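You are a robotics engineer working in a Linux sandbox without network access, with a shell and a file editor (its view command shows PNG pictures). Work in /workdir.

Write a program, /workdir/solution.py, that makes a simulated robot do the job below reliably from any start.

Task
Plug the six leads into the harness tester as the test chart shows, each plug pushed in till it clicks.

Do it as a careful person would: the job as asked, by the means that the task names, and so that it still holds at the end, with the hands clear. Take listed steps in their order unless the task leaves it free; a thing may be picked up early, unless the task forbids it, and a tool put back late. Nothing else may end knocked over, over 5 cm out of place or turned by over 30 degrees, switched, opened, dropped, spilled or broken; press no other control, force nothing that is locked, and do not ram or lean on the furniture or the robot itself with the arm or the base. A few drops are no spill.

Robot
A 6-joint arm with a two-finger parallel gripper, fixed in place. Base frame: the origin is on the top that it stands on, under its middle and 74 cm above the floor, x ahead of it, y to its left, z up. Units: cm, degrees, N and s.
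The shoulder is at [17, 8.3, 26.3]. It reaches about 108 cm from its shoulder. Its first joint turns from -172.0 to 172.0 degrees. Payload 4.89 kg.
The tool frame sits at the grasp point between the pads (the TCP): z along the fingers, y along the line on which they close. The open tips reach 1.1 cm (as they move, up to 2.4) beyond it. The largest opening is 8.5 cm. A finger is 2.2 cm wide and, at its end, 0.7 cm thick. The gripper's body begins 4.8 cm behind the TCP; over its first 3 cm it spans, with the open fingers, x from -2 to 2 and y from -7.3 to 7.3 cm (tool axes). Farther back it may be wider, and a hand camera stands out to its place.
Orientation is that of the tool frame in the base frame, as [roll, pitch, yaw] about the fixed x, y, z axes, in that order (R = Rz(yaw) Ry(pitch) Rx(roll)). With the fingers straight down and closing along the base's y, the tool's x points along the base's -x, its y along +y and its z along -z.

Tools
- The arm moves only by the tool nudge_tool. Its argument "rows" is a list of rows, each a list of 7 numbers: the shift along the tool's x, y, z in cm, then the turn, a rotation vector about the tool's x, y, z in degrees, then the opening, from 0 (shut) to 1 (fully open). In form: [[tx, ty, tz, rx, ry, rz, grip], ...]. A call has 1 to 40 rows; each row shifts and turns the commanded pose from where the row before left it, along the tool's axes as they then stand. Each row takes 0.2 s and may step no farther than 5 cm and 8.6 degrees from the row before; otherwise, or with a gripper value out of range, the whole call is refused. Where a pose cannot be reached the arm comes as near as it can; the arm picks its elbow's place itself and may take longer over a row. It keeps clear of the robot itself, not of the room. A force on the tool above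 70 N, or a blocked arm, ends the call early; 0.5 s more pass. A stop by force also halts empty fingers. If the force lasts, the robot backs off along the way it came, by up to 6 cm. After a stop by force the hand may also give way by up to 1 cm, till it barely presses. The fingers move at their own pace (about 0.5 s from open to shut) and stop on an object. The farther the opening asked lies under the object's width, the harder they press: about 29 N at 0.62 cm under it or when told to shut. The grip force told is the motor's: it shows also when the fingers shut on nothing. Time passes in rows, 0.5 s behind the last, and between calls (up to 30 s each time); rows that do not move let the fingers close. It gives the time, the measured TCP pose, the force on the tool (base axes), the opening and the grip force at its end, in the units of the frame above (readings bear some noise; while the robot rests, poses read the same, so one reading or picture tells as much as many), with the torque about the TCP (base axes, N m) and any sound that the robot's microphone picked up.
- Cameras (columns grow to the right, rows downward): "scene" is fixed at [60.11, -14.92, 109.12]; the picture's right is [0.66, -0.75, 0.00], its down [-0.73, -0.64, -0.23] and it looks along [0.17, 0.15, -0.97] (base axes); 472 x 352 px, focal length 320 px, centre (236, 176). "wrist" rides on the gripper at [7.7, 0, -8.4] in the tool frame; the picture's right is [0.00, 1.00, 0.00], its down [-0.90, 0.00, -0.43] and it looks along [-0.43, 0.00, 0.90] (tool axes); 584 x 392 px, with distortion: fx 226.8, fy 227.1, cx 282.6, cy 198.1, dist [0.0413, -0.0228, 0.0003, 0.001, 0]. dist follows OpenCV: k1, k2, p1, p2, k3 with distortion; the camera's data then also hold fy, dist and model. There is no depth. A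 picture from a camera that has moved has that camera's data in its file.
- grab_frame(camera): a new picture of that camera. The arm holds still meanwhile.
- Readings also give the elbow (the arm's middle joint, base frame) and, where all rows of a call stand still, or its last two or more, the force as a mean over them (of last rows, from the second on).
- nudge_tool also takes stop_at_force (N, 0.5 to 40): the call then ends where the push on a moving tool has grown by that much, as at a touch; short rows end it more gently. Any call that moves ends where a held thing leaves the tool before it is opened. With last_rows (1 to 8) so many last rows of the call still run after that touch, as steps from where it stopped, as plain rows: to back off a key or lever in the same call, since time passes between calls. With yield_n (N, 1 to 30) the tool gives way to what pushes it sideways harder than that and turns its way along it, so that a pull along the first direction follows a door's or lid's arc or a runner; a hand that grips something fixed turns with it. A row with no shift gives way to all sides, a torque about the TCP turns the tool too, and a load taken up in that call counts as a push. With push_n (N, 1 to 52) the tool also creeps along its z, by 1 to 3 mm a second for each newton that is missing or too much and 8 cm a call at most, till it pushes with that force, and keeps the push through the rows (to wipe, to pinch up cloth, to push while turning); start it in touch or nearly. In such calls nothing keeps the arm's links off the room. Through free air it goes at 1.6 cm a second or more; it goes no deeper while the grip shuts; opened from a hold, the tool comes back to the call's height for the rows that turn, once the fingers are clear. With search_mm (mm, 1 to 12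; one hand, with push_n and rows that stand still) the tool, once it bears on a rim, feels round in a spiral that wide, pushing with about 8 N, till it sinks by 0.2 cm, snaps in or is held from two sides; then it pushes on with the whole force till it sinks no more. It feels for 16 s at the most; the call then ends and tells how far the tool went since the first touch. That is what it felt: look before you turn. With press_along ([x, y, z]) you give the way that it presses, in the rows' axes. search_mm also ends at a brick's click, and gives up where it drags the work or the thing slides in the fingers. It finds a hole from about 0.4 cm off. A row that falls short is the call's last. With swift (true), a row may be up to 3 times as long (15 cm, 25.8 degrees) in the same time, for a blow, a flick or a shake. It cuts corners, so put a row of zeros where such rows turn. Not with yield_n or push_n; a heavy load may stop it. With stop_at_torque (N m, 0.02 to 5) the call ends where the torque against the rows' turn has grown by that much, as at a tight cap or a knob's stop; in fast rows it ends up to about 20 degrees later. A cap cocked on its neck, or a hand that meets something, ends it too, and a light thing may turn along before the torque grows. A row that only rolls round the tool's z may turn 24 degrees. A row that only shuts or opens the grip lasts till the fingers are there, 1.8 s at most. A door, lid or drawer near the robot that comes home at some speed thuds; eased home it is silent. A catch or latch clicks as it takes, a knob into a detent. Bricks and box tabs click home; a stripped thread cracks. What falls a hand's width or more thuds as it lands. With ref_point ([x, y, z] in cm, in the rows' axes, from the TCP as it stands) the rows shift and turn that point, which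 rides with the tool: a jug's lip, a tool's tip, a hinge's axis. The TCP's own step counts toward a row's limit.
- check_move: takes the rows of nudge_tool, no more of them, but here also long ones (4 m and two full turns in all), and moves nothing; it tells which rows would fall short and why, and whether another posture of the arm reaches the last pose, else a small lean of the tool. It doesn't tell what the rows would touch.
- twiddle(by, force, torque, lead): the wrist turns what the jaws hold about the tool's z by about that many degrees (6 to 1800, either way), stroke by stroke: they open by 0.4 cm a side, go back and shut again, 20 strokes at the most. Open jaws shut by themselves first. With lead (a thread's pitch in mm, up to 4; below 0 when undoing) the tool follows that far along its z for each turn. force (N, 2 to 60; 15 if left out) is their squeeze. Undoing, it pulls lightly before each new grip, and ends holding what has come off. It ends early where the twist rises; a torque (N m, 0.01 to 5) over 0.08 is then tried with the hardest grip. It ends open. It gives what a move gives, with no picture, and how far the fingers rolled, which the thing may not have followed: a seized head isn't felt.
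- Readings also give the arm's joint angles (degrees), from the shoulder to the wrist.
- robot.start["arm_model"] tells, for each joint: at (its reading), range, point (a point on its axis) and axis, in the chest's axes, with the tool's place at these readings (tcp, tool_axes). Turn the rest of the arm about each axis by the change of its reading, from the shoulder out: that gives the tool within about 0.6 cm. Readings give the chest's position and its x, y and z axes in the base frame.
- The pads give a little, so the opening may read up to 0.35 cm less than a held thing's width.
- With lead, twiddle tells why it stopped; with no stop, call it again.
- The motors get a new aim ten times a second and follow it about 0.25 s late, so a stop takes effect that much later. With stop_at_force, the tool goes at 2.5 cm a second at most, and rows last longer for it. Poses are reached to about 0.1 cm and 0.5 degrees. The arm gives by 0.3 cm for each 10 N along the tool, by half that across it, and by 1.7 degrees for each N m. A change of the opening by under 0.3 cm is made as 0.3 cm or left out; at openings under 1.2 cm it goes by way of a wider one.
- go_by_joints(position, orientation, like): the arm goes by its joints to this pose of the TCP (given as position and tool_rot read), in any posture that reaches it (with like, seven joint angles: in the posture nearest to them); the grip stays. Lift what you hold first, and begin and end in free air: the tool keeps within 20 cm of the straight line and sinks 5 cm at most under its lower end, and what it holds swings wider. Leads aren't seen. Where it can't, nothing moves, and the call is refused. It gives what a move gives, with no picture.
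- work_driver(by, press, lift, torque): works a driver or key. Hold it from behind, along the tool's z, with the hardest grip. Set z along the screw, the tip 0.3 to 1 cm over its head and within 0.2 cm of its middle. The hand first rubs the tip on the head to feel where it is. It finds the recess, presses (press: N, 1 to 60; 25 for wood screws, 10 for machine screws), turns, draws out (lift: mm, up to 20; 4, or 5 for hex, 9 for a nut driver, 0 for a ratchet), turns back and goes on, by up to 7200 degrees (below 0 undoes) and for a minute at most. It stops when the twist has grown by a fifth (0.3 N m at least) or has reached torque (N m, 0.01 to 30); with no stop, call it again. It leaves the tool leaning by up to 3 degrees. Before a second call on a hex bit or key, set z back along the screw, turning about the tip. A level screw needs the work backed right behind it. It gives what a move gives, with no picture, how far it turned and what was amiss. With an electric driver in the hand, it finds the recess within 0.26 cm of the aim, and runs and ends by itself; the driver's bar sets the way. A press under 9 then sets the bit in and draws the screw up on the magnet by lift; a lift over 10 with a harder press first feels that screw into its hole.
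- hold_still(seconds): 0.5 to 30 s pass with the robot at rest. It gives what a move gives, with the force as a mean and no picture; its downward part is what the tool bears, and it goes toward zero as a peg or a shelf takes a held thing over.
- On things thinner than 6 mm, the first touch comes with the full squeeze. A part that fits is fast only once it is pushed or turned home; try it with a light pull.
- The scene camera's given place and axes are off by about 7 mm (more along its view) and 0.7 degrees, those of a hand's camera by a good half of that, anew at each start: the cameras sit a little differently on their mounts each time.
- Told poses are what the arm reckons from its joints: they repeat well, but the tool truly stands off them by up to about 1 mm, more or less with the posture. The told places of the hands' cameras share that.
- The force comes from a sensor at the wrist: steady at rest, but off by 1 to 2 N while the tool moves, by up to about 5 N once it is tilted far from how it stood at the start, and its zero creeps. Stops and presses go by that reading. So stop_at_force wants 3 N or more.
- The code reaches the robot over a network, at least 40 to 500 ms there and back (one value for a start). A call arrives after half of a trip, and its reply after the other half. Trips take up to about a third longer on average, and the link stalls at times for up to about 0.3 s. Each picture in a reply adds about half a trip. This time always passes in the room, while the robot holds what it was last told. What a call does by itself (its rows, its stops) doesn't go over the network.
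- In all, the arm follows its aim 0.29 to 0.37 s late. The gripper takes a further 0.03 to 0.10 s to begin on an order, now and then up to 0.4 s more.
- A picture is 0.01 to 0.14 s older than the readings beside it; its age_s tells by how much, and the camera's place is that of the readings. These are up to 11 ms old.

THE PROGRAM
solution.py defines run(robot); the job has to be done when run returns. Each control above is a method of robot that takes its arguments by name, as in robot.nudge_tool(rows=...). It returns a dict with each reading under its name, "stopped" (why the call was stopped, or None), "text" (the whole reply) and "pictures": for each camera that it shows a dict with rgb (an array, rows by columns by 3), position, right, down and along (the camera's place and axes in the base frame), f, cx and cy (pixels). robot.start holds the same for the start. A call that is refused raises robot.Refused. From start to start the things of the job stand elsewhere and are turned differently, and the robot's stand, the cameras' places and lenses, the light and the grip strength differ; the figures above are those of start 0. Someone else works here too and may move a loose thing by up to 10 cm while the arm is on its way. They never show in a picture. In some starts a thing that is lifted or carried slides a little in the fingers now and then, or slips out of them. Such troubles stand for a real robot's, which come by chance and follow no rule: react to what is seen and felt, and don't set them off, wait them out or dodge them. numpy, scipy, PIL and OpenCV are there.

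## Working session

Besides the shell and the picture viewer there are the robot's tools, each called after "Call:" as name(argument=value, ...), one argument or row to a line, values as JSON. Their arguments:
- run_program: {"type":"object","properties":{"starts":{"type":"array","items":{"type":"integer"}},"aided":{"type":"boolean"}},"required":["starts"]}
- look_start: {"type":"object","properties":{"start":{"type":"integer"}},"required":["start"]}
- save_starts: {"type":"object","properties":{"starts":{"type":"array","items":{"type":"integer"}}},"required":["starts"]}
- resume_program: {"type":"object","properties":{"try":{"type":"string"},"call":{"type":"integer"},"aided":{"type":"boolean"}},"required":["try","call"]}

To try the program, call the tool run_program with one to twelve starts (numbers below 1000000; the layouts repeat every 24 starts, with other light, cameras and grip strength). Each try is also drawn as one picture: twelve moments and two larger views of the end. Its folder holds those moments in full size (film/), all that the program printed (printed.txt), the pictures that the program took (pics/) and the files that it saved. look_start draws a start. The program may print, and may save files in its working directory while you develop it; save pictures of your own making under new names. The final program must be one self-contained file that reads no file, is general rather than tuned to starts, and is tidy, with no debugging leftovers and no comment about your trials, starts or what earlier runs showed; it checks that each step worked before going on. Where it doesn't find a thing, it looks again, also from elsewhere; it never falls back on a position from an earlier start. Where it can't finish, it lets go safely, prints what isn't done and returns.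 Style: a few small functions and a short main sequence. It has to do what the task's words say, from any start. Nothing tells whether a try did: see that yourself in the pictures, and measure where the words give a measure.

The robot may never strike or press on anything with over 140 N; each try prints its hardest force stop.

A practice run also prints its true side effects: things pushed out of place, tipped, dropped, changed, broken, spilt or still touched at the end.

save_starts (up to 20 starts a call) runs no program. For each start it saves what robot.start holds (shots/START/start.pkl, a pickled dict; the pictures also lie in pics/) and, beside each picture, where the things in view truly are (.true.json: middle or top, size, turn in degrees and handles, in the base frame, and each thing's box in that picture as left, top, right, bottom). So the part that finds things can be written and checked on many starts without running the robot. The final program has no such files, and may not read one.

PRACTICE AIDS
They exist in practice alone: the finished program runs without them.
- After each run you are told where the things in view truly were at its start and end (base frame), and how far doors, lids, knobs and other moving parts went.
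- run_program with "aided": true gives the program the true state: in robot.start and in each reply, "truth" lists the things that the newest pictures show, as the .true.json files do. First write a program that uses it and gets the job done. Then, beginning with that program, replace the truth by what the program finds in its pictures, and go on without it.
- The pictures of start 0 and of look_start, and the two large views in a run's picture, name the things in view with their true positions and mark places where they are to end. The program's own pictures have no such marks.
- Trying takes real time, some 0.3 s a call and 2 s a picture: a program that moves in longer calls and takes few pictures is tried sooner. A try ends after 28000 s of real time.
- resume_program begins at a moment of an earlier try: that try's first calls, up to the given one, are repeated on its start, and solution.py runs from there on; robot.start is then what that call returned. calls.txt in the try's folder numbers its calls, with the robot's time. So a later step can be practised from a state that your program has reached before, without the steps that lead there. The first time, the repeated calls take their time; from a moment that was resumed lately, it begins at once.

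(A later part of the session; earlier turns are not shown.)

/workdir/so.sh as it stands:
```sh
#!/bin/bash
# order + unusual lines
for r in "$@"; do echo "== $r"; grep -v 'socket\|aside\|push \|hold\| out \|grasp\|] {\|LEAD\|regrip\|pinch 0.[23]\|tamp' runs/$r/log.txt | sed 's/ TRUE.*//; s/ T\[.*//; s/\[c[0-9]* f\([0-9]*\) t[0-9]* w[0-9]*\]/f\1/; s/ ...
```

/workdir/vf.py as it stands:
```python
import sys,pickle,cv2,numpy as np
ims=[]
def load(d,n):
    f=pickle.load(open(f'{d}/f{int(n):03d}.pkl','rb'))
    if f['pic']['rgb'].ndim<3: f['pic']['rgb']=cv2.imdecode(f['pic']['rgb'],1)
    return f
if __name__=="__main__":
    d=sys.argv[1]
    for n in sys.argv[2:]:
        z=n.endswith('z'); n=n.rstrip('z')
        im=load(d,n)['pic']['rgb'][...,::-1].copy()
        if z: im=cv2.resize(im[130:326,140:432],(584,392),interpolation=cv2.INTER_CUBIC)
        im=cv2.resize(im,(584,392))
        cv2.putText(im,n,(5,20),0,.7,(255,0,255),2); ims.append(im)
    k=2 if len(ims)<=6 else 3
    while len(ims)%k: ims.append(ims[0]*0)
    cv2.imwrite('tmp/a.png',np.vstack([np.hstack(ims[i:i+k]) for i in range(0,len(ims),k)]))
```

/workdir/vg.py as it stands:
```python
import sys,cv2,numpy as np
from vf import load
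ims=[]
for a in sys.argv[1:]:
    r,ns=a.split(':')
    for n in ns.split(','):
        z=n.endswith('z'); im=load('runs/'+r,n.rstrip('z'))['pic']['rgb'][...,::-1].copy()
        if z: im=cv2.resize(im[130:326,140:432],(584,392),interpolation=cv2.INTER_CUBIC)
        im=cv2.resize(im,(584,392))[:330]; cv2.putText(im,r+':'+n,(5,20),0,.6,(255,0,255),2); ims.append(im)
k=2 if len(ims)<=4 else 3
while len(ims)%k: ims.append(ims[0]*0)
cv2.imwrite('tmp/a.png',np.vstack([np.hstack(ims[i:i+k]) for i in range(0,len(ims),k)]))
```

Call:
run_program(
  starts=[362,363,365,366,369,372,374,378,379,380,381,382],
  aided=true,
)

```text
start 362: the program ran to its end; ended at 1323 s after 645 calls; force stops 0; side effects: none; picture: runs/050_start362/film.png
truly, at the start (base frame, cm): red lead middle [83.2, 3.5, 0.3]; red plug middle [80.1, 15.5, 0.8], turned 1.0 degrees; red plug middle [85.7, 15.7, 0.8], turned 1.0 degrees; blue lead middle [35.6, 2.6, 0.3]; blue plug middle [39.5, 14.4, 0.8], turned -31.0 degrees; blue plug middle [44.3, 11.5, 0.8], turned -31.0 degrees; yellow lead middle [97.0, -11.2, 0.3]; white lead middle [65.4, -7.1, 0.5]; white plug middle [57.6, 2.6, 0.8], turned 27.0 degrees; white plug middle [62.8, 5.1, 0.8], turned 25.0 degrees; orange lead middle [65.2, -3.7, 0.4]; orange plug middle [70.4, 7.5, 0.8], turned -37.0 degrees; orange plug middle [74.9, 4.2, 0.8], turned -37.0 degrees; black lead middle [97.7, 2.8, 0.4]; black plug middle [98.5, 13.0, 0.8], turned 9.0 degrees; black plug middle [104.0, 13.8, 0.8], turned 9.0 degrees
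truly, at the end (base frame, cm): red lead middle [67.6, 9.9, 2.7]; red plug middle [51.5, 18.1, 4.6], turned 0.0 degrees; red plug middle [83.7, 18.1, 4.6], turned 0.0 degrees; blue lead middle [67.7, 7.8, 2.5]; blue plug middle [55.7, 18.1, 4.6], turned 0.0 degrees; blue plug middle [79.5, 18.1, 4.6], turned 0.0 degrees; yellow lead middle [76.1, 9.7, 3.0]; yellow plug middle [59.9, 18.1, 4.6], turned 0.0 degrees; yellow plug middle [92.1, 18.1, 4.6], turned 0.0 degrees; white lead middle [80.3, 11.6, 2.6]; white plug middle [64.1, 18.1, 4.6], turned 0.0 degrees; white plug middle [96.3, 18.1, 4.6], turned 0.0 degrees; orange lead middle [84.3, 9.9, 2.4]; orange plug middle [68.3, 18.1, 4.6], turned 0.0 degrees; orange plug middle [100.5, 18.1, 4.6], turned 0.0 degrees; black lead middle [79.7, 7.6, 1.9]
All twelve plugs have clicked in and sit as the chart shows.

start 363: the program ran to its end; ended at 914 s after 449 calls; force stops 0; side effects: none; picture: runs/050_start363/film.png
truly, at the start (base frame, cm): red lead middle [78.2, -2.7, 0.3]; red plug middle [76.8, 9.6, 0.8], turned -6.0 degrees; red plug middle [82.4, 9.0, 0.8], turned -6.0 degrees; blue lead middle [37.7, 8.5, 0.3]; blue plug middle [36.3, 20.8, 0.8], turned -7.0 degrees; blue plug middle [41.9, 20.2, 0.8], turned -7.0 degrees; yellow lead middle [102.8, -7.0, 0.3]; white lead middle [54.6, -6.7, 0.3]; white plug middle [55.4, 5.7, 0.8], turned -17.0 degrees; white plug middle [60.7, 4.1, 0.8], turned -17.0 degrees; orange lead middle [71.8, 4.3, 0.3]; orange plug middle [70.7, 16.7, 0.8], turned -8.0 degrees; orange plug middle [76.2, 15.9, 0.8], turned -8.0 degrees; black lead middle [96.5, 0.4, 0.3]
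truly, at the end (base frame, cm): red lead middle [67.6, 10.0, 2.5]; red plug middle [51.5, 18.1, 4.6], turned 0.0 degrees; red plug middle [83.7, 18.1, 4.6], turned 0.0 degrees; blue lead middle [67.7, 7.7, 2.5]; blue plug middle [55.7, 18.1, 4.6], turned 0.0 degrees; blue plug middle [79.5, 18.1, 4.6], turned 0.0 degrees; yellow lead middle [75.9, 9.7, 3.4]; yellow plug middle [59.9, 18.1, 4.6], turned 0.0 degrees; yellow plug middle [92.1, 18.1, 4.6], turned 0.0 degrees; white lead middle [80.2, 9.8, 3.2]; white plug middle [64.1, 18.1, 4.6], turned 0.0 degrees; white plug middle [96.3, 18.1, 4.6], turned 0.0 degrees; orange lead middle [84.4, 9.7, 3.1]; orange plug middle [68.3, 18.1, 4.6], turned 0.0 degrees; orange plug middle [100.5, 18.1, 4.6], turned 0.0 degrees; black lead middle [80.2, 6.8, 2.0]
All twelve plugs have clicked in and sit as the chart shows.

start 365: the program ran to its end; ended at 1058 s after 475 calls; force stops 0; side effects: none; picture: runs/050_start365/film.png
truly, at the start (base frame, cm): red lead middle [83.0, -5.3, 0.3]; red plug middle [76.6, 5.3, 0.8], turned 18.0 degrees; red plug middle [81.9, 7.1, 0.8], turned 18.0 degrees; blue lead middle [39.1, -0.1, 0.3]; blue plug middle [43.7, 11.4, 0.8], turned -35.0 degrees; blue plug middle [48.3, 8.2, 0.8], turned -35.0 degrees; yellow lead middle [103.8, -6.2, 0.3]; yellow plug middle [102.4, 6.1, 0.8], turned -7.0 degrees; yellow plug middle [107.9, 5.5, 0.8], turned -6.0 degrees; white lead middle [62.2, -2.7, 0.3]; white plug middle [56.5, 8.3, 0.8], turned 14.0 degrees; white plug middle [61.9, 9.7, 0.8], turned 14.0 degrees; orange lead middle [72.8, 3.8, 0.3]; orange plug middle [69.2, 15.2, 0.8], turned 12.0 degrees; orange plug middle [74.7, 16.4, 0.8],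 turned 12.0 degrees; black lead middle [99.3, 2.7, 0.3]
truly, at the end (base frame, cm): red lead middle [67.6, 10.0, 2.5]; red plug middle [51.5, 18.1, 4.6], turned 0.0 degrees; red plug middle [83.7, 18.1, 4.7], turned 0.0 degrees; blue lead middle [67.7, 7.7, 2.5]; blue plug middle [55.7, 18.1, 4.6], turned 0.0 degrees; blue plug middle [79.5, 18.1, 4.6], turned 0.0 degrees; yellow lead middle [75.9, 9.7, 3.4]; yellow plug middle [59.9, 18.1, 4.6], turned 0.0 degrees; yellow plug middle [92.1, 18.1, 4.6], turned 0.0 degrees; white lead middle [80.2, 9.8, 3.2]; white plug middle [64.1, 18.1, 4.6], turned 0.0 degrees; white plug middle [96.3, 18.1, 4.6], turned 0.0 degrees; orange lead middle [84.2, 9.8, 3.0]; orange plug middle [68.3, 18.1, 4.6], turned 0.0 degrees; orange plug middle [100.5, 18.1, 4.6], turned 0.0 degrees; black lead middle [77.9, 7.9, 2.2]
All twelve plugs have clicked in and sit as the chart shows.

start 366: the program ran to its end; ended at 992 s after 472 calls; force stops 0; side effects: none; picture: runs/050_start366/film.png
truly, at the start (base frame, cm): red lead middle [74.9, -2.1, 0.3]; red plug middle [77.4, 10.1, 0.8], turned -25.0 degrees; red plug middle [82.5, 7.7, 0.8], turned -25.0 degrees; blue lead middle [45.9, -4.6, 0.3]; blue plug middle [39.5, 6.0, 0.8], turned 18.0 degrees; blue plug middle [44.8, 7.7, 0.8], turned 18.0 degrees; yellow lead middle [101.6, -2.7, 0.3]; yellow plug middle [103.2, 9.6, 0.8], turned -20.0 degrees; yellow plug middle [108.4, 7.6, 0.8], turned -20.0 degrees; white lead middle [52.3, 4.7, 0.3]; white plug middle [48.5, 16.5, 0.8], turned 5.0 degrees; white plug middle [54.1, 17.0, 0.8], turned 5.0 degrees; orange lead middle [66.0, 1.8, 0.3]; orange plug middle [63.5, 14.0, 0.8], turned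 -2.0 degrees; orange plug middle [69.1, 13.8, 0.8], turned -1.0 degrees; black lead middle [88.4, 4.1, 0.3]
truly, at the end (base frame, cm): red lead middle [67.6, 10.0, 2.6]; red plug middle [51.5, 18.1, 4.6], turned 0.0 degrees; red plug middle [83.7, 18.1, 4.7], turned 0.0 degrees; blue lead middle [67.7, 7.7, 2.7]; blue plug middle [55.7, 18.1, 4.6], turned 0.0 degrees; blue plug middle [79.5, 18.1, 4.6], turned 0.0 degrees; yellow lead middle [76.0, 9.7, 3.2]; yellow plug middle [59.9, 18.1, 4.6], turned 0.0 degrees; yellow plug middle [92.1, 18.1, 4.6], turned 0.0 degrees; white lead middle [80.2, 9.7, 3.4]; white plug middle [64.1, 18.1, 4.6], turned 0.0 degrees; white plug middle [96.3, 18.1, 4.6], turned 0.0 degrees; orange lead middle [84.4, 9.8, 3.1]; orange plug middle [68.3, 18.1, 4.6], turned 0.0 degrees; orange plug middle [100.5, 18.1, 4.6], turned 0.0 degrees; black lead middle [80.2, 6.8, 2.1]
All twelve plugs have clicked in and sit as the chart shows.

start 369: the program ran to its end; ended at 1141 s after 570 calls; force stops 0; side effects: none; picture: runs/050_start369/film.png
truly, at the start (base frame, cm): red lead middle [83.5, -6.0, 0.4]; red plug middle [83.3, 6.4, 0.8], turned 14.0 degrees; blue lead middle [45.7, -3.6, 0.3]; blue plug middle [41.2, 8.0, 0.8], turned 8.0 degrees; blue plug middle [46.7, 8.8, 0.8], turned 8.0 degrees; yellow lead middle [106.1, -3.9, 0.3]; white lead middle [63.4, -5.8, 0.3]; white plug middle [55.6, 3.8, 0.8], turned 26.0 degrees; white plug middle [60.6, 6.3, 0.8], turned 26.0 degrees; orange lead middle [75.4, 4.3, 0.5]; orange plug middle [77.9, 16.2, 0.8], turned -1.0 degrees; black lead middle [89.7, -3.9, 0.4]; black plug middle [89.6, 8.4, 0.8], turned -12.0 degrees; black plug middle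 [95.0, 7.3, 0.8], turned -14.0 degrees
truly, at the end (base frame, cm): red lead middle [67.6, 9.8, 2.8]; red plug middle [51.5, 18.1, 4.6], turned 0.0 degrees; red plug middle [83.7, 18.1, 4.6], turned 0.0 degrees; blue lead middle [67.8, 7.7, 2.6]; blue plug middle [55.7, 18.1, 4.6], turned 0.0 degrees; blue plug middle [79.5, 18.1, 4.6], turned 0.0 degrees; yellow lead middle [76.0, 9.7, 3.1]; yellow plug middle [59.9, 18.1, 4.6], turned 0.0 degrees; yellow plug middle [92.1, 18.1, 4.6], turned 0.0 degrees; white lead middle [80.2, 9.7, 3.3]; white plug middle [64.1, 18.1, 4.6], turned 0.0 degrees; white plug middle [96.3, 18.1, 4.6], turned 0.0 degrees; orange lead middle [84.5, 9.8, 2.3]; orange plug middle [68.3, 18.1, 4.6], turned 0.0 degrees; orange plug middle [100.5, 18.1, 4.6], turned 0.0 degrees; black lead middle [79.8, 6.8, 2.1]
All twelve plugs have clicked in and sit as the chart shows.

start 372: the program ran to its end; ended at 2655 s after 1420 calls; force stops 0; side effects: none; picture: runs/050_start372/film.png
truly, at the start (base frame, cm): red lead middle [80.0, 2.0, 0.8]; red plug middle [79.3, 15.0, 0.8], turned -4.0 degrees; red plug middle [85.6, 12.5, 0.8], turned -12.0 degrees; blue lead middle [42.7, -1.7, 0.3]; blue plug middle [42.1, 10.7, 0.8], turned -10.0 degrees; blue plug middle [47.6, 9.7, 0.8], turned -10.0 degrees; yellow lead middle [101.4, 5.5, 0.3]; yellow plug middle [105.7, 17.1, 0.8], turned -33.0 degrees; yellow plug middle [110.4, 14.0, 0.8], turned -33.0 degrees; white lead middle [58.8, 3.2, 0.3]; white plug middle [57.3, 15.5, 0.8], turned -6.0 degrees; white plug middle [62.9, 14.9, 0.8], turned -6.0 degrees; orange lead middle [75.8, -5.7, 0.3]; orange plug middle [70.9, 5.7, 0.8], turned 11.0 degrees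; orange plug middle [76.3, 6.7, 0.8], turned 8.0 degrees; black lead middle [87.4, -6.2, 0.3]
truly, at the end (base frame, cm): red lead middle [68.2, 9.9, 3.1]; red plug middle [51.5, 18.1, 4.6], turned 0.0 degrees; red plug middle [83.7, 18.1, 4.6], turned 0.0 degrees; blue lead middle [68.7, 7.9, 3.3]; blue plug middle [55.7, 18.1, 4.6], turned 1.0 degrees; blue plug middle [79.5, 18.1, 4.6], turned 0.0 degrees; yellow lead middle [74.1, 11.3, 2.9]; yellow plug middle [59.9, 18.1, 4.6], turned 0.0 degrees; yellow plug middle [91.0, 17.3, 1.1], turned -85.0 degrees; white lead middle [80.1, 9.7, 3.4]; white plug middle [64.1, 18.1, 4.6], turned 0.0 degrees; white plug middle [96.3, 18.1, 4.6], turned 0.0 degrees; orange lead middle [84.7, 10.2, 2.4]; orange plug middle [68.3, 18.1, 4.6], turned 0.0 degrees; orange plug middle [100.5, 18.1, 4.6], turned 0.0 degrees; black lead middle [77.5, 8.5, 2.8]
Not done: yellow in B4.

start 374: the program ran to its end; ended at 828 s after 387 calls; force stops 0; side effects: none; picture: runs/050_start374/film.png
truly, at the start (base frame, cm): red lead middle [29.4, 55.7, 0.3]; red plug middle [17.6, 52.0, 0.8], turned 94.0 degrees; red plug middle [17.1, 57.5, 0.8], turned 94.0 degrees; blue lead middle [43.1, 19.8, 0.2]; blue plug middle [31.5, 15.3, 0.8], turned 98.0 degrees; blue plug middle [30.7, 20.9, 0.8], turned 98.0 degrees; yellow lead middle [32.0, 78.0, 0.3]; yellow plug middle [19.6, 76.9, 0.8], turned 82.0 degrees; yellow plug middle [20.4, 82.5, 0.8], turned 82.0 degrees; white lead middle [39.1, 32.3, 0.3]; white plug middle [27.6, 27.6, 0.8], turned 99.0 degrees; white plug middle [26.8, 33.2, 0.8], turned 99.0 degrees; orange lead middle [25.1, 37.1, 0.3]; orange plug middle [13.1, 33.6, 0.8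], turned 93.0 degrees; orange plug middle [12.9, 39.2, 0.8], turned 93.0 degrees; black lead middle [25.3, 64.8, 0.3]
truly, at the end (base frame, cm): red lead middle [20.0, 37.6, 2.6]; red plug middle [11.9, 21.5, 4.6], turned 90.0 degrees; red plug middle [11.9, 53.7, 4.7], turned 90.0 degrees; blue lead middle [22.3, 37.7, 2.5]; blue plug middle [11.9, 25.7, 4.6], turned 90.0 degrees; blue plug middle [11.9, 49.5, 4.6], turned 90.0 degrees; yellow lead middle [20.4, 46.0, 3.5]; yellow plug middle [11.9, 29.9, 4.6], turned 90.0 degrees; yellow plug middle [11.9, 62.1, 4.6], turned 90.0 degrees; white lead middle [20.3, 50.2, 3.2]; white plug middle [11.9, 34.1, 4.6], turned 90.0 degrees; white plug middle [11.9, 66.3, 4.6], turned 90.0 degrees; orange lead middle [20.3, 54.4, 3.2]; orange plug middle [11.9, 38.3, 4.6], turned 90.0 degrees; orange plug middle [11.9, 70.5, 4.6], turned 90.0 degrees; black lead middle [23.2, 50.2, 2.1]
All twelve plugs have clicked in and sit as the chart shows.

start 378: the program ran to its end; ended at 970 s after 454 calls; force stops 0; side effects: none; picture: runs/050_start378/film.png
truly, at the start (base frame, cm): red lead middle [86.2, 1.7, 0.6]; red plug middle [79.0, 11.4, 0.8], turned 26.0 degrees; red plug middle [84.1, 13.9, 0.8], turned 26.0 degrees; blue lead middle [32.0, 11.5, 0.3]; blue plug middle [35.8, 23.2, 0.8], turned -31.0 degrees; blue plug middle [40.6, 20.3, 0.8], turned -31.0 degrees; yellow lead middle [101.7, -1.3, 0.3]; yellow plug middle [103.1, 11.0, 0.8], turned -19.0 degrees; yellow plug middle [108.4, 9.2, 0.8], turned -19.0 degrees; white lead middle [46.2, 4.7, 0.3]; white plug middle [50.8, 16.3, 0.8], turned -35.0 degrees; white plug middle [55.4, 13.1, 0.8], turned -35.0 degrees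; orange lead middle [72.8, 4.7, 0.3]; orange plug middle [66.6, 15.4, 0.8], turned 17.0 degrees; orange plug middle [71.9, 17.1, 0.8], turned 17.0 degrees; black lead middle [86.4, -11.7, 0.2]
truly, at the end (base frame, cm): red lead middle [67.6, 9.8, 2.4]; red plug middle [51.5, 18.1, 4.6], turned 0.0 degrees; red plug middle [83.7, 18.1, 4.6], turned 0.0 degrees; blue lead middle [67.7, 7.7, 2.5]; blue plug middle [55.7, 18.1, 4.6], turned 0.0 degrees; blue plug middle [79.5, 18.1, 4.6], turned 0.0 degrees; yellow lead middle [76.0, 9.7, 3.1]; yellow plug middle [59.9, 18.1, 4.6], turned 0.0 degrees; yellow plug middle [92.1, 18.1, 4.6], turned 0.0 degrees; white lead middle [80.2, 9.8, 3.2]; white plug middle [64.1, 18.1, 4.6], turned 0.0 degrees; white plug middle [96.3, 18.1, 4.6], turned 0.0 degrees; orange lead middle [84.4, 9.8, 3.1]; orange plug middle [68.3, 18.1, 4.6], turned 0.0 degrees; orange plug middle [100.5, 18.1, 4.6], turned 0.0 degrees; black lead middle [80.2, 6.8, 2.0]
All twelve plugs have clicked in and sit as the chart shows.

start 379: the program ran to its end; ended at 1575 s after 714 calls; force stops 0; side effects: none; picture: runs/050_start379/film.png
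truly, at the start (base frame, cm): red lead middle [30.4, 59.6, 0.3]; red plug middle [18.9, 55.0, 0.8], turned 99.0 degrees; red plug middle [18.0, 60.5, 0.8], turned 99.0 degrees; blue lead middle [41.7, 16.7, 0.4]; blue plug middle [29.4, 17.7, 0.8], turned 72.0 degrees; blue plug middle [31.0, 23.1, 0.9], turned 72.0 degrees; yellow lead middle [34.8, 88.1, 0.3]; white lead middle [29.9, 23.0, 0.3]; white plug middle [17.6, 21.7, 0.8], turned 83.0 degrees; white plug middle [18.3, 27.2, 0.8], turned 83.0 degrees; orange lead middle [40.0, 47.7, 0.3]; orange plug middle [27.9, 45.1, 0.8], turned 89.0 degrees; orange plug middle [28.0, 50.7, 0.8], turned 89.0 degrees; black lead middle [34.0, 67.7, 0.3]; black plug middle [21.7, 66.2, 0.8], turned 84.0 degrees
truly, at the end (base frame, cm): red lead middle [24.4, 43.1, 3.0]; red plug middle [16.9, 26.5, 4.6], turned 90.0 degrees; red plug middle [16.9, 58.7, 4.6], turned 90.0 degrees; blue lead middle [27.0, 42.1, 2.2]; blue plug middle [16.9, 30.7, 4.6], turned 90.0 degrees; blue plug middle [16.9, 54.5, 4.6], turned 89.0 degrees; yellow lead middle [23.1, 51.0, 4.2]; yellow plug middle [16.9, 67.1, 4.5], turned 90.0 degrees; yellow plug middle [16.9, 34.9, 4.6], turned 90.0 degrees; white lead middle [25.0, 54.8, 2.3]; white plug middle [16.9, 39.1, 4.6], turned 90.0 degrees; white plug middle [16.9, 71.3, 4.6], turned 90.0 degrees; orange lead middle [24.9, 59.4, 2.3]; orange plug middle [16.9, 43.3, 4.5], turned 90.0 degrees; orange plug middle [16.9, 75.5, 4.6], turned 90.0 degrees; black lead middle [28.3, 55.2, 2.2]
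All twelve plugs have clicked in and sit as the chart shows.

start 380: the program ran to its end; ended at 909 s after 395 calls; force stops 0; side effects: none; picture: runs/050_start380/film.png
truly, at the start (base frame, cm): red lead middle [77.0, -2.1, 0.3]; red plug middle [77.7, 10.3, 0.8], turned -16.0 degrees; red plug middle [83.0, 8.7, 0.8], turned -16.0 degrees; blue lead middle [37.8, 9.4, 0.3]; blue plug middle [37.5, 21.7, 0.8], turned -12.0 degrees; blue plug middle [43.0, 20.6, 0.8], turned -12.0 degrees; yellow lead middle [101.8, -6.4, 0.3]; yellow plug middle [104.3, 5.8, 0.8], turned -25.0 degrees; yellow plug middle [109.4, 3.5, 0.8], turned -25.0 degrees; white lead middle [59.4, -6.9, 0.4]; white plug middle [53.5, 4.9, 0.8], turned 17.0 degrees; white plug middle [60.5, 4.8, 0.8], turned 13.0 degrees; orange lead middle [65.3, 4.6, 0.3]; orange plug middle [62.9, 16.4, 0.8], turned -3.0 degrees; orange plug middle [68.6, 16.9, 0.8], turned -3.0 degrees; black lead middle [91.2, -5.7, 0.3]
truly, at the end (base frame, cm): red lead middle [67.6, 10.0, 2.4]; red plug middle [51.5, 18.1, 4.6], turned 0.0 degrees; red plug middle [83.7, 18.1, 4.6], turned 0.0 degrees; blue lead middle [67.7, 7.7, 2.5]; blue plug middle [55.7, 18.1, 4.6], turned 0.0 degrees; blue plug middle [79.5, 18.1, 4.6], turned 0.0 degrees; yellow lead middle [75.9, 9.7, 3.5]; yellow plug middle [59.9, 18.1, 4.6], turned 0.0 degrees; yellow plug middle [92.1, 18.1, 4.7], turned 0.0 degrees; white lead middle [80.2, 9.8, 3.3]; white plug middle [64.1, 18.1, 4.6], turned 0.0 degrees; white plug middle [96.3, 18.1, 4.6], turned 0.0 degrees; orange lead middle [84.4, 9.7, 3.2]; orange plug middle [68.3, 18.1, 4.6], turned 0.0 degrees; orange plug middle [100.5, 18.1,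 4.6], turned 0.0 degrees; black lead middle [80.2, 6.8, 2.1]
All twelve plugs have clicked in and sit as the chart shows.

start 381: the program ran to its end; ended at 990 s after 433 calls; force stops 0; side effects: none; picture: runs/050_start381/film.png
truly, at the start (base frame, cm): red lead middle [34.7, 58.7, 0.3]; red plug middle [22.8, 55.1, 0.8], turned 94.0 degrees; red plug middle [22.5, 60.7, 0.8], turned 94.0 degrees; blue lead middle [46.4, 20.3, 0.3]; blue plug middle [34.3, 17.9, 0.8], turned 88.0 degrees; blue plug middle [34.5, 23.5, 0.8], turned 88.0 degrees; yellow lead middle [32.0, 84.1, 0.6]; yellow plug middle [19.5, 85.3, 0.8], turned 70.0 degrees; yellow plug middle [21.5, 90.6, 0.8], turned 72.0 degrees; white lead middle [33.7, 27.7, 0.3]; white plug middle [21.1, 26.5, 0.8], turned 78.0 degrees; white plug middle [22.3, 32.0, 0.8], turned 78.0 degrees; orange lead middle [32.4, 45.5, 0.3]; orange plug middle [20.3, 42.6, 0.8], turned 91.0 degrees; orange plug middle [20.2, 48.2, 0.8], turned 91.0 degrees; black lead middle [32.3, 80.1, 0.3]
truly, at the end (base frame, cm): red lead middle [24.8, 42.6, 2.4]; red plug middle [16.8, 26.5, 4.6], turned 90.0 degrees; red plug middle [16.8, 58.7, 4.5], turned 90.0 degrees; blue lead middle [27.1, 42.8, 2.6]; blue plug middle [16.8, 30.7, 4.6], turned 90.0 degrees; blue plug middle [16.8, 54.5, 4.6], turned 90.0 degrees; yellow lead middle [24.9, 51.1, 2.6]; yellow plug middle [16.8, 34.9, 4.6], turned 90.0 degrees; yellow plug middle [16.8, 67.1, 4.6], turned 90.0 degrees; white lead middle [25.1, 55.3, 3.4]; white plug middle [16.8, 39.1, 4.6], turned 90.0 degrees; white plug middle [16.8, 71.3, 4.6], turned 90.0 degrees; orange lead middle [25.2, 59.4, 3.3]; orange plug middle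 [16.8, 43.3, 4.6], turned 90.0 degrees; orange plug middle [16.8, 75.5, 4.6], turned 90.0 degrees; black lead middle [28.1, 55.2, 2.2]
All twelve plugs have clicked in and sit as the chart shows.

start 382: the program ran to its end; ended at 965 s after 462 calls; force stops 0; side effects: none; picture: runs/050_start382/film.png
truly, at the start (base frame, cm): red lead middle [52.9, -9.2, 0.3]; red plug middle [43.2, -16.9, 0.8], turned 116.0 degrees; red plug middle [40.8, -11.9, 0.8], turned 116.0 degrees; blue lead middle [85.5, -36.3, 0.3]; blue plug middle [77.9, -46.1, 0.8], turned 129.0 degrees; blue plug middle [74.4, -41.8, 0.8], turned 129.0 degrees; yellow lead middle [48.2, 21.0, 0.0]; yellow plug middle [43.2, 9.7, 0.8], turned 142.0 degrees; yellow plug middle [38.6, 13.1, 0.8], turned 143.0 degrees; white lead middle [74.8, -10.9, 0.3]; white plug middle [71.6, -22.8, 0.8], turned 152.0 degrees; white plug middle [66.7, -20.2, 0.8], turned 152.0 degrees; orange lead middle [64.9, -15.8, 0.3]; orange plug middle [60.1, -27.6, 0.8], turned 137.0 degrees; orange plug middle [55.9, -23.8, 0.8], turned 137.0 degrees; black lead middle [42.5, 9.4, 0.3]
truly, at the end (base frame, cm): red lead middle [58.3, -22.9, 2.6]; red plug middle [63.9, -40.0, 4.6], turned 135.0 degrees; red plug middle [41.2, -17.3, 4.6], turned 135.0 degrees; blue lead middle [59.8, -21.2, 2.8]; blue plug middle [61.0, -37.1, 4.6], turned 135.0 degrees; blue plug middle [44.1, -20.3, 4.6], turned 135.0 degrees; yellow lead middle [52.5, -17.0, 2.8]; yellow plug middle [58.0, -34.1, 4.6], turned 135.0 degrees; yellow plug middle [35.2, -11.4, 4.7], turned 135.0 degrees; white lead middle [49.5, -13.8, 3.4]; white plug middle [55.0, -31.1, 4.6], turned 135.0 degrees; white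 plug middle [32.2, -8.4, 4.6], turned 135.0 degrees; orange lead middle [46.2, -11.0, 2.5]; orange plug middle [52.1, -28.2, 4.6], turned 135.0 degrees; orange plug middle [29.3, -5.4, 4.6], turned 135.0 degrees; black lead middle [51.7, -11.7, 2.3]
All twelve plugs have clicked in and sit as the chart shows.
```

```bash
cd /workdir; W=100 ./so.sh 050_start372 | head -90; W=100 ./so.sh 050_start372 | tail -n +91 | cut -d' ' -f2- | sort | uniq -c | sort -rn | head -5
```

```text
== 050_start372
f12 ORDER red0.0 bla0.2<red ora3.6<red whi0.6(drag [-14 -18]) blu0.0 yel0.3
f17 ORDER red0.0 bla0.2<red ora3.6<red whi0.6(drag [-21 -18]) blu0.0 yel0.3
f22 ORDER red0.0 bla0.2<red ora3.5<red whi0.4 blu0.0 yel0.3
f25 red A1 [ 3.29 -4.49] [-3.5] 0.83 0.22
f30 red B2 [ 7.25 -15.78 1.22] [-78.5 16.3 -6.5] 0.82 0.42
f37 ORDER ora0.0 bla0.6(drag [ 6 -20]) whi0.0 blu0.0 yel0.3
f42 ORDER ora0.0 bla0.4 whi0.0 blu0.0 yel0.3
f45 orange B6 [ 0.31 -12.79] [8.4] 0.85 0.23
f53 orange A5 [ -4.95 -13.38] [59.9] 0.67 0.36
f60 ORDER bla0.0 whi0.0 blu0.0 yel0.0
f63 black A6 [ 9.75 -16.91] [9.9] 0.78 0.99 
f65 pull black nose 0.63 0.73 [black] [ 13.3 -14.4 2.6] [-19] lift 0.3 by [4.4 1.5]
f65 pinch 1.39
f68 black A6 [ 10.18 -15.4] [21] 0.79 0.07 
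f73 black B3 [ 10.45 -16.22] [-91.3] 0.79 0.37 
f80 ORDER whi0.0 blu0.0 yel0.0
f83 white B5 [-13.4 -16.99] [-2.5] 0.86 0.03
f88 white A4 [ -5.98 -21.2] [86] 0.86 0.01
f95 ORDER blu0.0 yel0.0
f98 blue B1 [-28.4 -9.83] [-10.1] 0.85 0.06
f103 blue A2 [-20.8 -15.79] [73.5] 0.84 0.02
f110 ORDER yel0.0
f113 yellow A3 [29.66 -2.43] [-33.8] 0.89 0.17
f113 !fingers came down on something
f120 yellow A3 [29.68 -2.43] [-33.6] 0.89 0.47
f122 pull yellow 1.46 0.17 [] [27 -6.5 2.7] [-34 0 25] lift 4.0 by [-8.2 -6.2]
f128 yellow A3 [17.23 -7.67 1.07] [21.8 0 -8.7] 0.71 0.84
f130 pull yellow nose 0.88 0.34 [] [16.8 -6.6 3 ] [22 0 13] lift 0.3 by [-4.8 0.2]
f130 pinch 1.92
f133 yellow A3 [13.12 -7.19 1 ] [38.6 -0 -6.7] 0.9 1.13
f133 !yellow is not between the fingers
f140 yellow A3 [15.29 -5.97 1.03] [15.3 -0 -4.7] 0.91 0.43
f141 caught p[12.65 -5.33 4.64] a[195 -0.3 -5.2] F[ 1.5 -1.8 -1.2]
f141 failed the yellow did not get to A3
f141 lay down [12.4 -4.7 1 ] [15 0 -5] 0
f141 [heard: pop]
f141 !yellow did not get to A3
f155 yellow A3 [12.42 -4.76 1.08] [17 -0 -8] 0.89 0.2
f160 yellow B4 [21.41 -5.45] [-77.7] 0.77 1.96
f162 pull yellow 1.93 0.28 [] [14.3 -7.2 2.5] [-74 0 5] lift 4.0 by [-9.8 -2.1]
f165 yellow B4 [14.1 -7.08 1.18] [-87.2 0 -1 ] 0.84 0.73
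f166 lay down [12.1 -7.2 1.2] [-87 0 -1] 30
f169 yellow B4 [13.78 -7.04 1.19] [-89 0 -6.2] 0.86 0.73
f170 lay down [11.8 -7.1 1.2] [-89 0 -6] 30
f173 yellow B4 [12.97 -6.91 1.2 ] [-94.8 0 -9.7] 0.9 0.68
f177 yellow B4 [13.14 -7.02 1.22] [-94.7 0 -10.6] 0.9 0.64
f178 lay down [13.1 -7 1.2] [-95 -0 -11] 30
f181 yellow B4 [13.14 -7.33 1.21] [-96.7 -0 -9.5] 0.86 0.72
f181 !yellow is not between the fingers
f186 yellow B4 [14.91 -7.26 1.24] [-92.3 -0 -7.2] 0.78 0.88
f189 lay down [12.9 -7.2 1.2] [-92 0 -7] 30
f192 yellow B4 [13.28 -7.66 1.32] [-97.4 -0 -12.3] 0.82 0.81
f196 yellow B4 [12.71 -6.39 1.18] [-92.9 -0 -9.3] 0.9 1.59
f198 !yellow is not between the fingers
f203 yellow B4 [13.47 -6.24 1.15] [-90.8 0 -7.8] 0.9 1.62
f205 stopped: stopped in row 1: the held thing left the tool; the commanded pose is now the measured
f205 !yellow is not between the fingers
f210 yellow B4 [14.64 -4.7 1.15] [-81.3 0 -8.3] 0.89 1.77
f212 !yellow is not between the fingers
f217 yellow B4 [14.78 -4.3 1.17] [-79.5 0 -7.6] 0.88 2.01
f219 !yellow is not between the fingers
f226 ORDER bla0.0
f234 black B3 [ 2.28 -2.24 1.19] [-4.5 -0 -4.7] 0.46 3.7 
f236 pull black 1.68 0.52 [] [-3.5 -5.4 5.6] [12 0 5] lift 0.7 by [ 1.4 -6.6]
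f236 pull stopped p[-3.49 -5.4 6.18] a[11.9 0.1 4.8] F[ 1.5 1 -1.2]
f244 black B3 [ 2.31 -2.19 1.1 ] [-4.2 -0 -4.6] 0.45 2.89 
f246 pull black 2.13 0.68 [] [-3.6 -6.8 5.6] [12 0 5] lift 0.7 by [ -1.3 -17.5]
f246 pull stopped p[-3.66 -6.89 6.19] a[11.9 0.2 5.2] F[1 0.9 0.3]
f258 black B3 [ 2.28 -2.24 1.14] [-3.5 -0 -4.9] 0.45 3.03 
f260 pull black 2.87 0.65 [] [ -3 -19.3 2.5] [1 0 5] lift 0.7 by [-0.5 -7.5]
f260 pull stopped p[ -3.41 -24.57 3.22] a[ 0.6 -0.2 5 ] F[0.7 1.2 1.3]
f263 black B3 [-0.41 -5.11 1.11] [ 6.8 -0 -8.3] 0.78 0.6 
f291 ORDER yel0.0
f294 yellow B4 [14.88 -2.41 1.62] [-85 -0 2.2] 0.71 None
f299 yellow B4 [14.91 -2.4 1.67] [-84.6 -0 2 ] 0.7 None
f304 yellow B4 [14.91 -2.42 1.62] [-84.7 -0 1.9] 0.7 None
f309 yellow B4 [14.89 -2.39 1.59] [-84.6 -0 1.3] 0.7 None
f314 yellow B4 [14.9 -2.38 1.57] [-85 -0 2.5] 0.72 None
f319 yellow B4 [14.9 -2.41 1.63] [-84.8 -0 2.2] 0.73 None
f324 yellow B4 [14.92 -2.39 1.61] [-84.9 -0 2.1] 0.71 None
f329 yellow B4 [14.89 -2.44 1.67] [-84.9 -0 2.1] 0.71 None
f334 yellow B4 [14.9 -2.41 1.65] [-84.8 -0 2.2] 0.72 None
f339 yellow B4 [14.9 -2.41 1.62] [-84.8 -0 1.6] 0.72 None
f344 yellow B4 [14.91 -2.4 1.61] [-84.7 -0 2.5] 0.71 None
f349 yellow B4 [14.9 -2.42 1.61] [-85 -0 2.8] 0.72 None
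f377 ORDER yel0.0
f380 yellow B4 [14.92 -2.39 1.65] [-85 -0 2.7] 0.7 None
f385 yellow B4 [14.92 -2.39 1.66] [-84.7 -0 1.9] 0.71 None
f390 yellow B4 [14.92 -2.41 1.67] [-84.6 -0 1.7] 0.7 None
      1 yellow B4 [14.94 -2.41 1.63] [-84.9 -0 1.3] 0.71 None
      1 yellow B4 [14.93 -2.41 1.67] [-84.7 -0 1.5] 0.7 None
      1 yellow B4 [14.93 -2.41 1.65] [-85 -0 2.2] 0.72 None
      1 yellow B4 [14.93 -2.41 1.63] [-85.1 -0 2.4] 0.71 None
      1 yellow B4 [14.93 -2.41 1.62] [-84.9 -0 2.2] 0.71 None
```

```bash
cd /workdir && python vg.py 050_start372:109,112,121,127,139,154,159,172,293; grep -n 'f11[0-9] \|f12[0-9] ' runs/050_start372/log.txt | cut -c1-140 | head -12
```

```text
105:[c369 f110 t814 w886] {'yellow': [(34, -5, -34), (30, -2, -34)]}
106:[c369 f110 t814 w886] ORDER yel0.0
107:[c369 f110 t814 w886] LEAD yellow
108:[c375 f113 t821 w893] plug yellow A3 [29.66 -2.43  0.8 ] [-33.8   0.    0. ] 0.89 0.17 TRUE d[ 0.14 -0.07 -0.  ] yaw -33 tilt 90 z [0.0,
109:[c378 f113 t830 w896] TROUBLE the fingers came down on something
110:[c384 f115 t840 w900] socket A3 None TRUE d[45.9  -1.08 -3.85] yaw -33 tilt 90 z [0.0, 1.6]
111:[c388 f117 t844 w902] socket B4 None TRUE d[13.7  -1.08 -3.85] yaw -33 tilt 90 z [0.0, 1.6]
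112:[c394 f120 t850 w908] plug yellow A3 [29.68 -2.43  0.8 ] [-33.6   0.    0. ] 0.89 0.47 TRUE d[ 0.12 -0.07 -0.  ] yaw -33 tilt 90 z [0.0,
113:[c398 f122 t855 w918] pull yellow  1.46 0.17 [] [27.  -6.5  2.7] [-34.   0.  25.] lift 4.0 by [-8.2 -6.2]
114:[c402 f122 t869 w921] pinch 0.31
115:[c418 f128 t897 w943] plug yellow A3 [17.23 -7.67  1.07] [21.8  0.  -8.7] 0.71 0.84 TRUE d[ 0.16 -0.01 -0.07] yaw 22 tilt 81 z [-0.1, 2.
```

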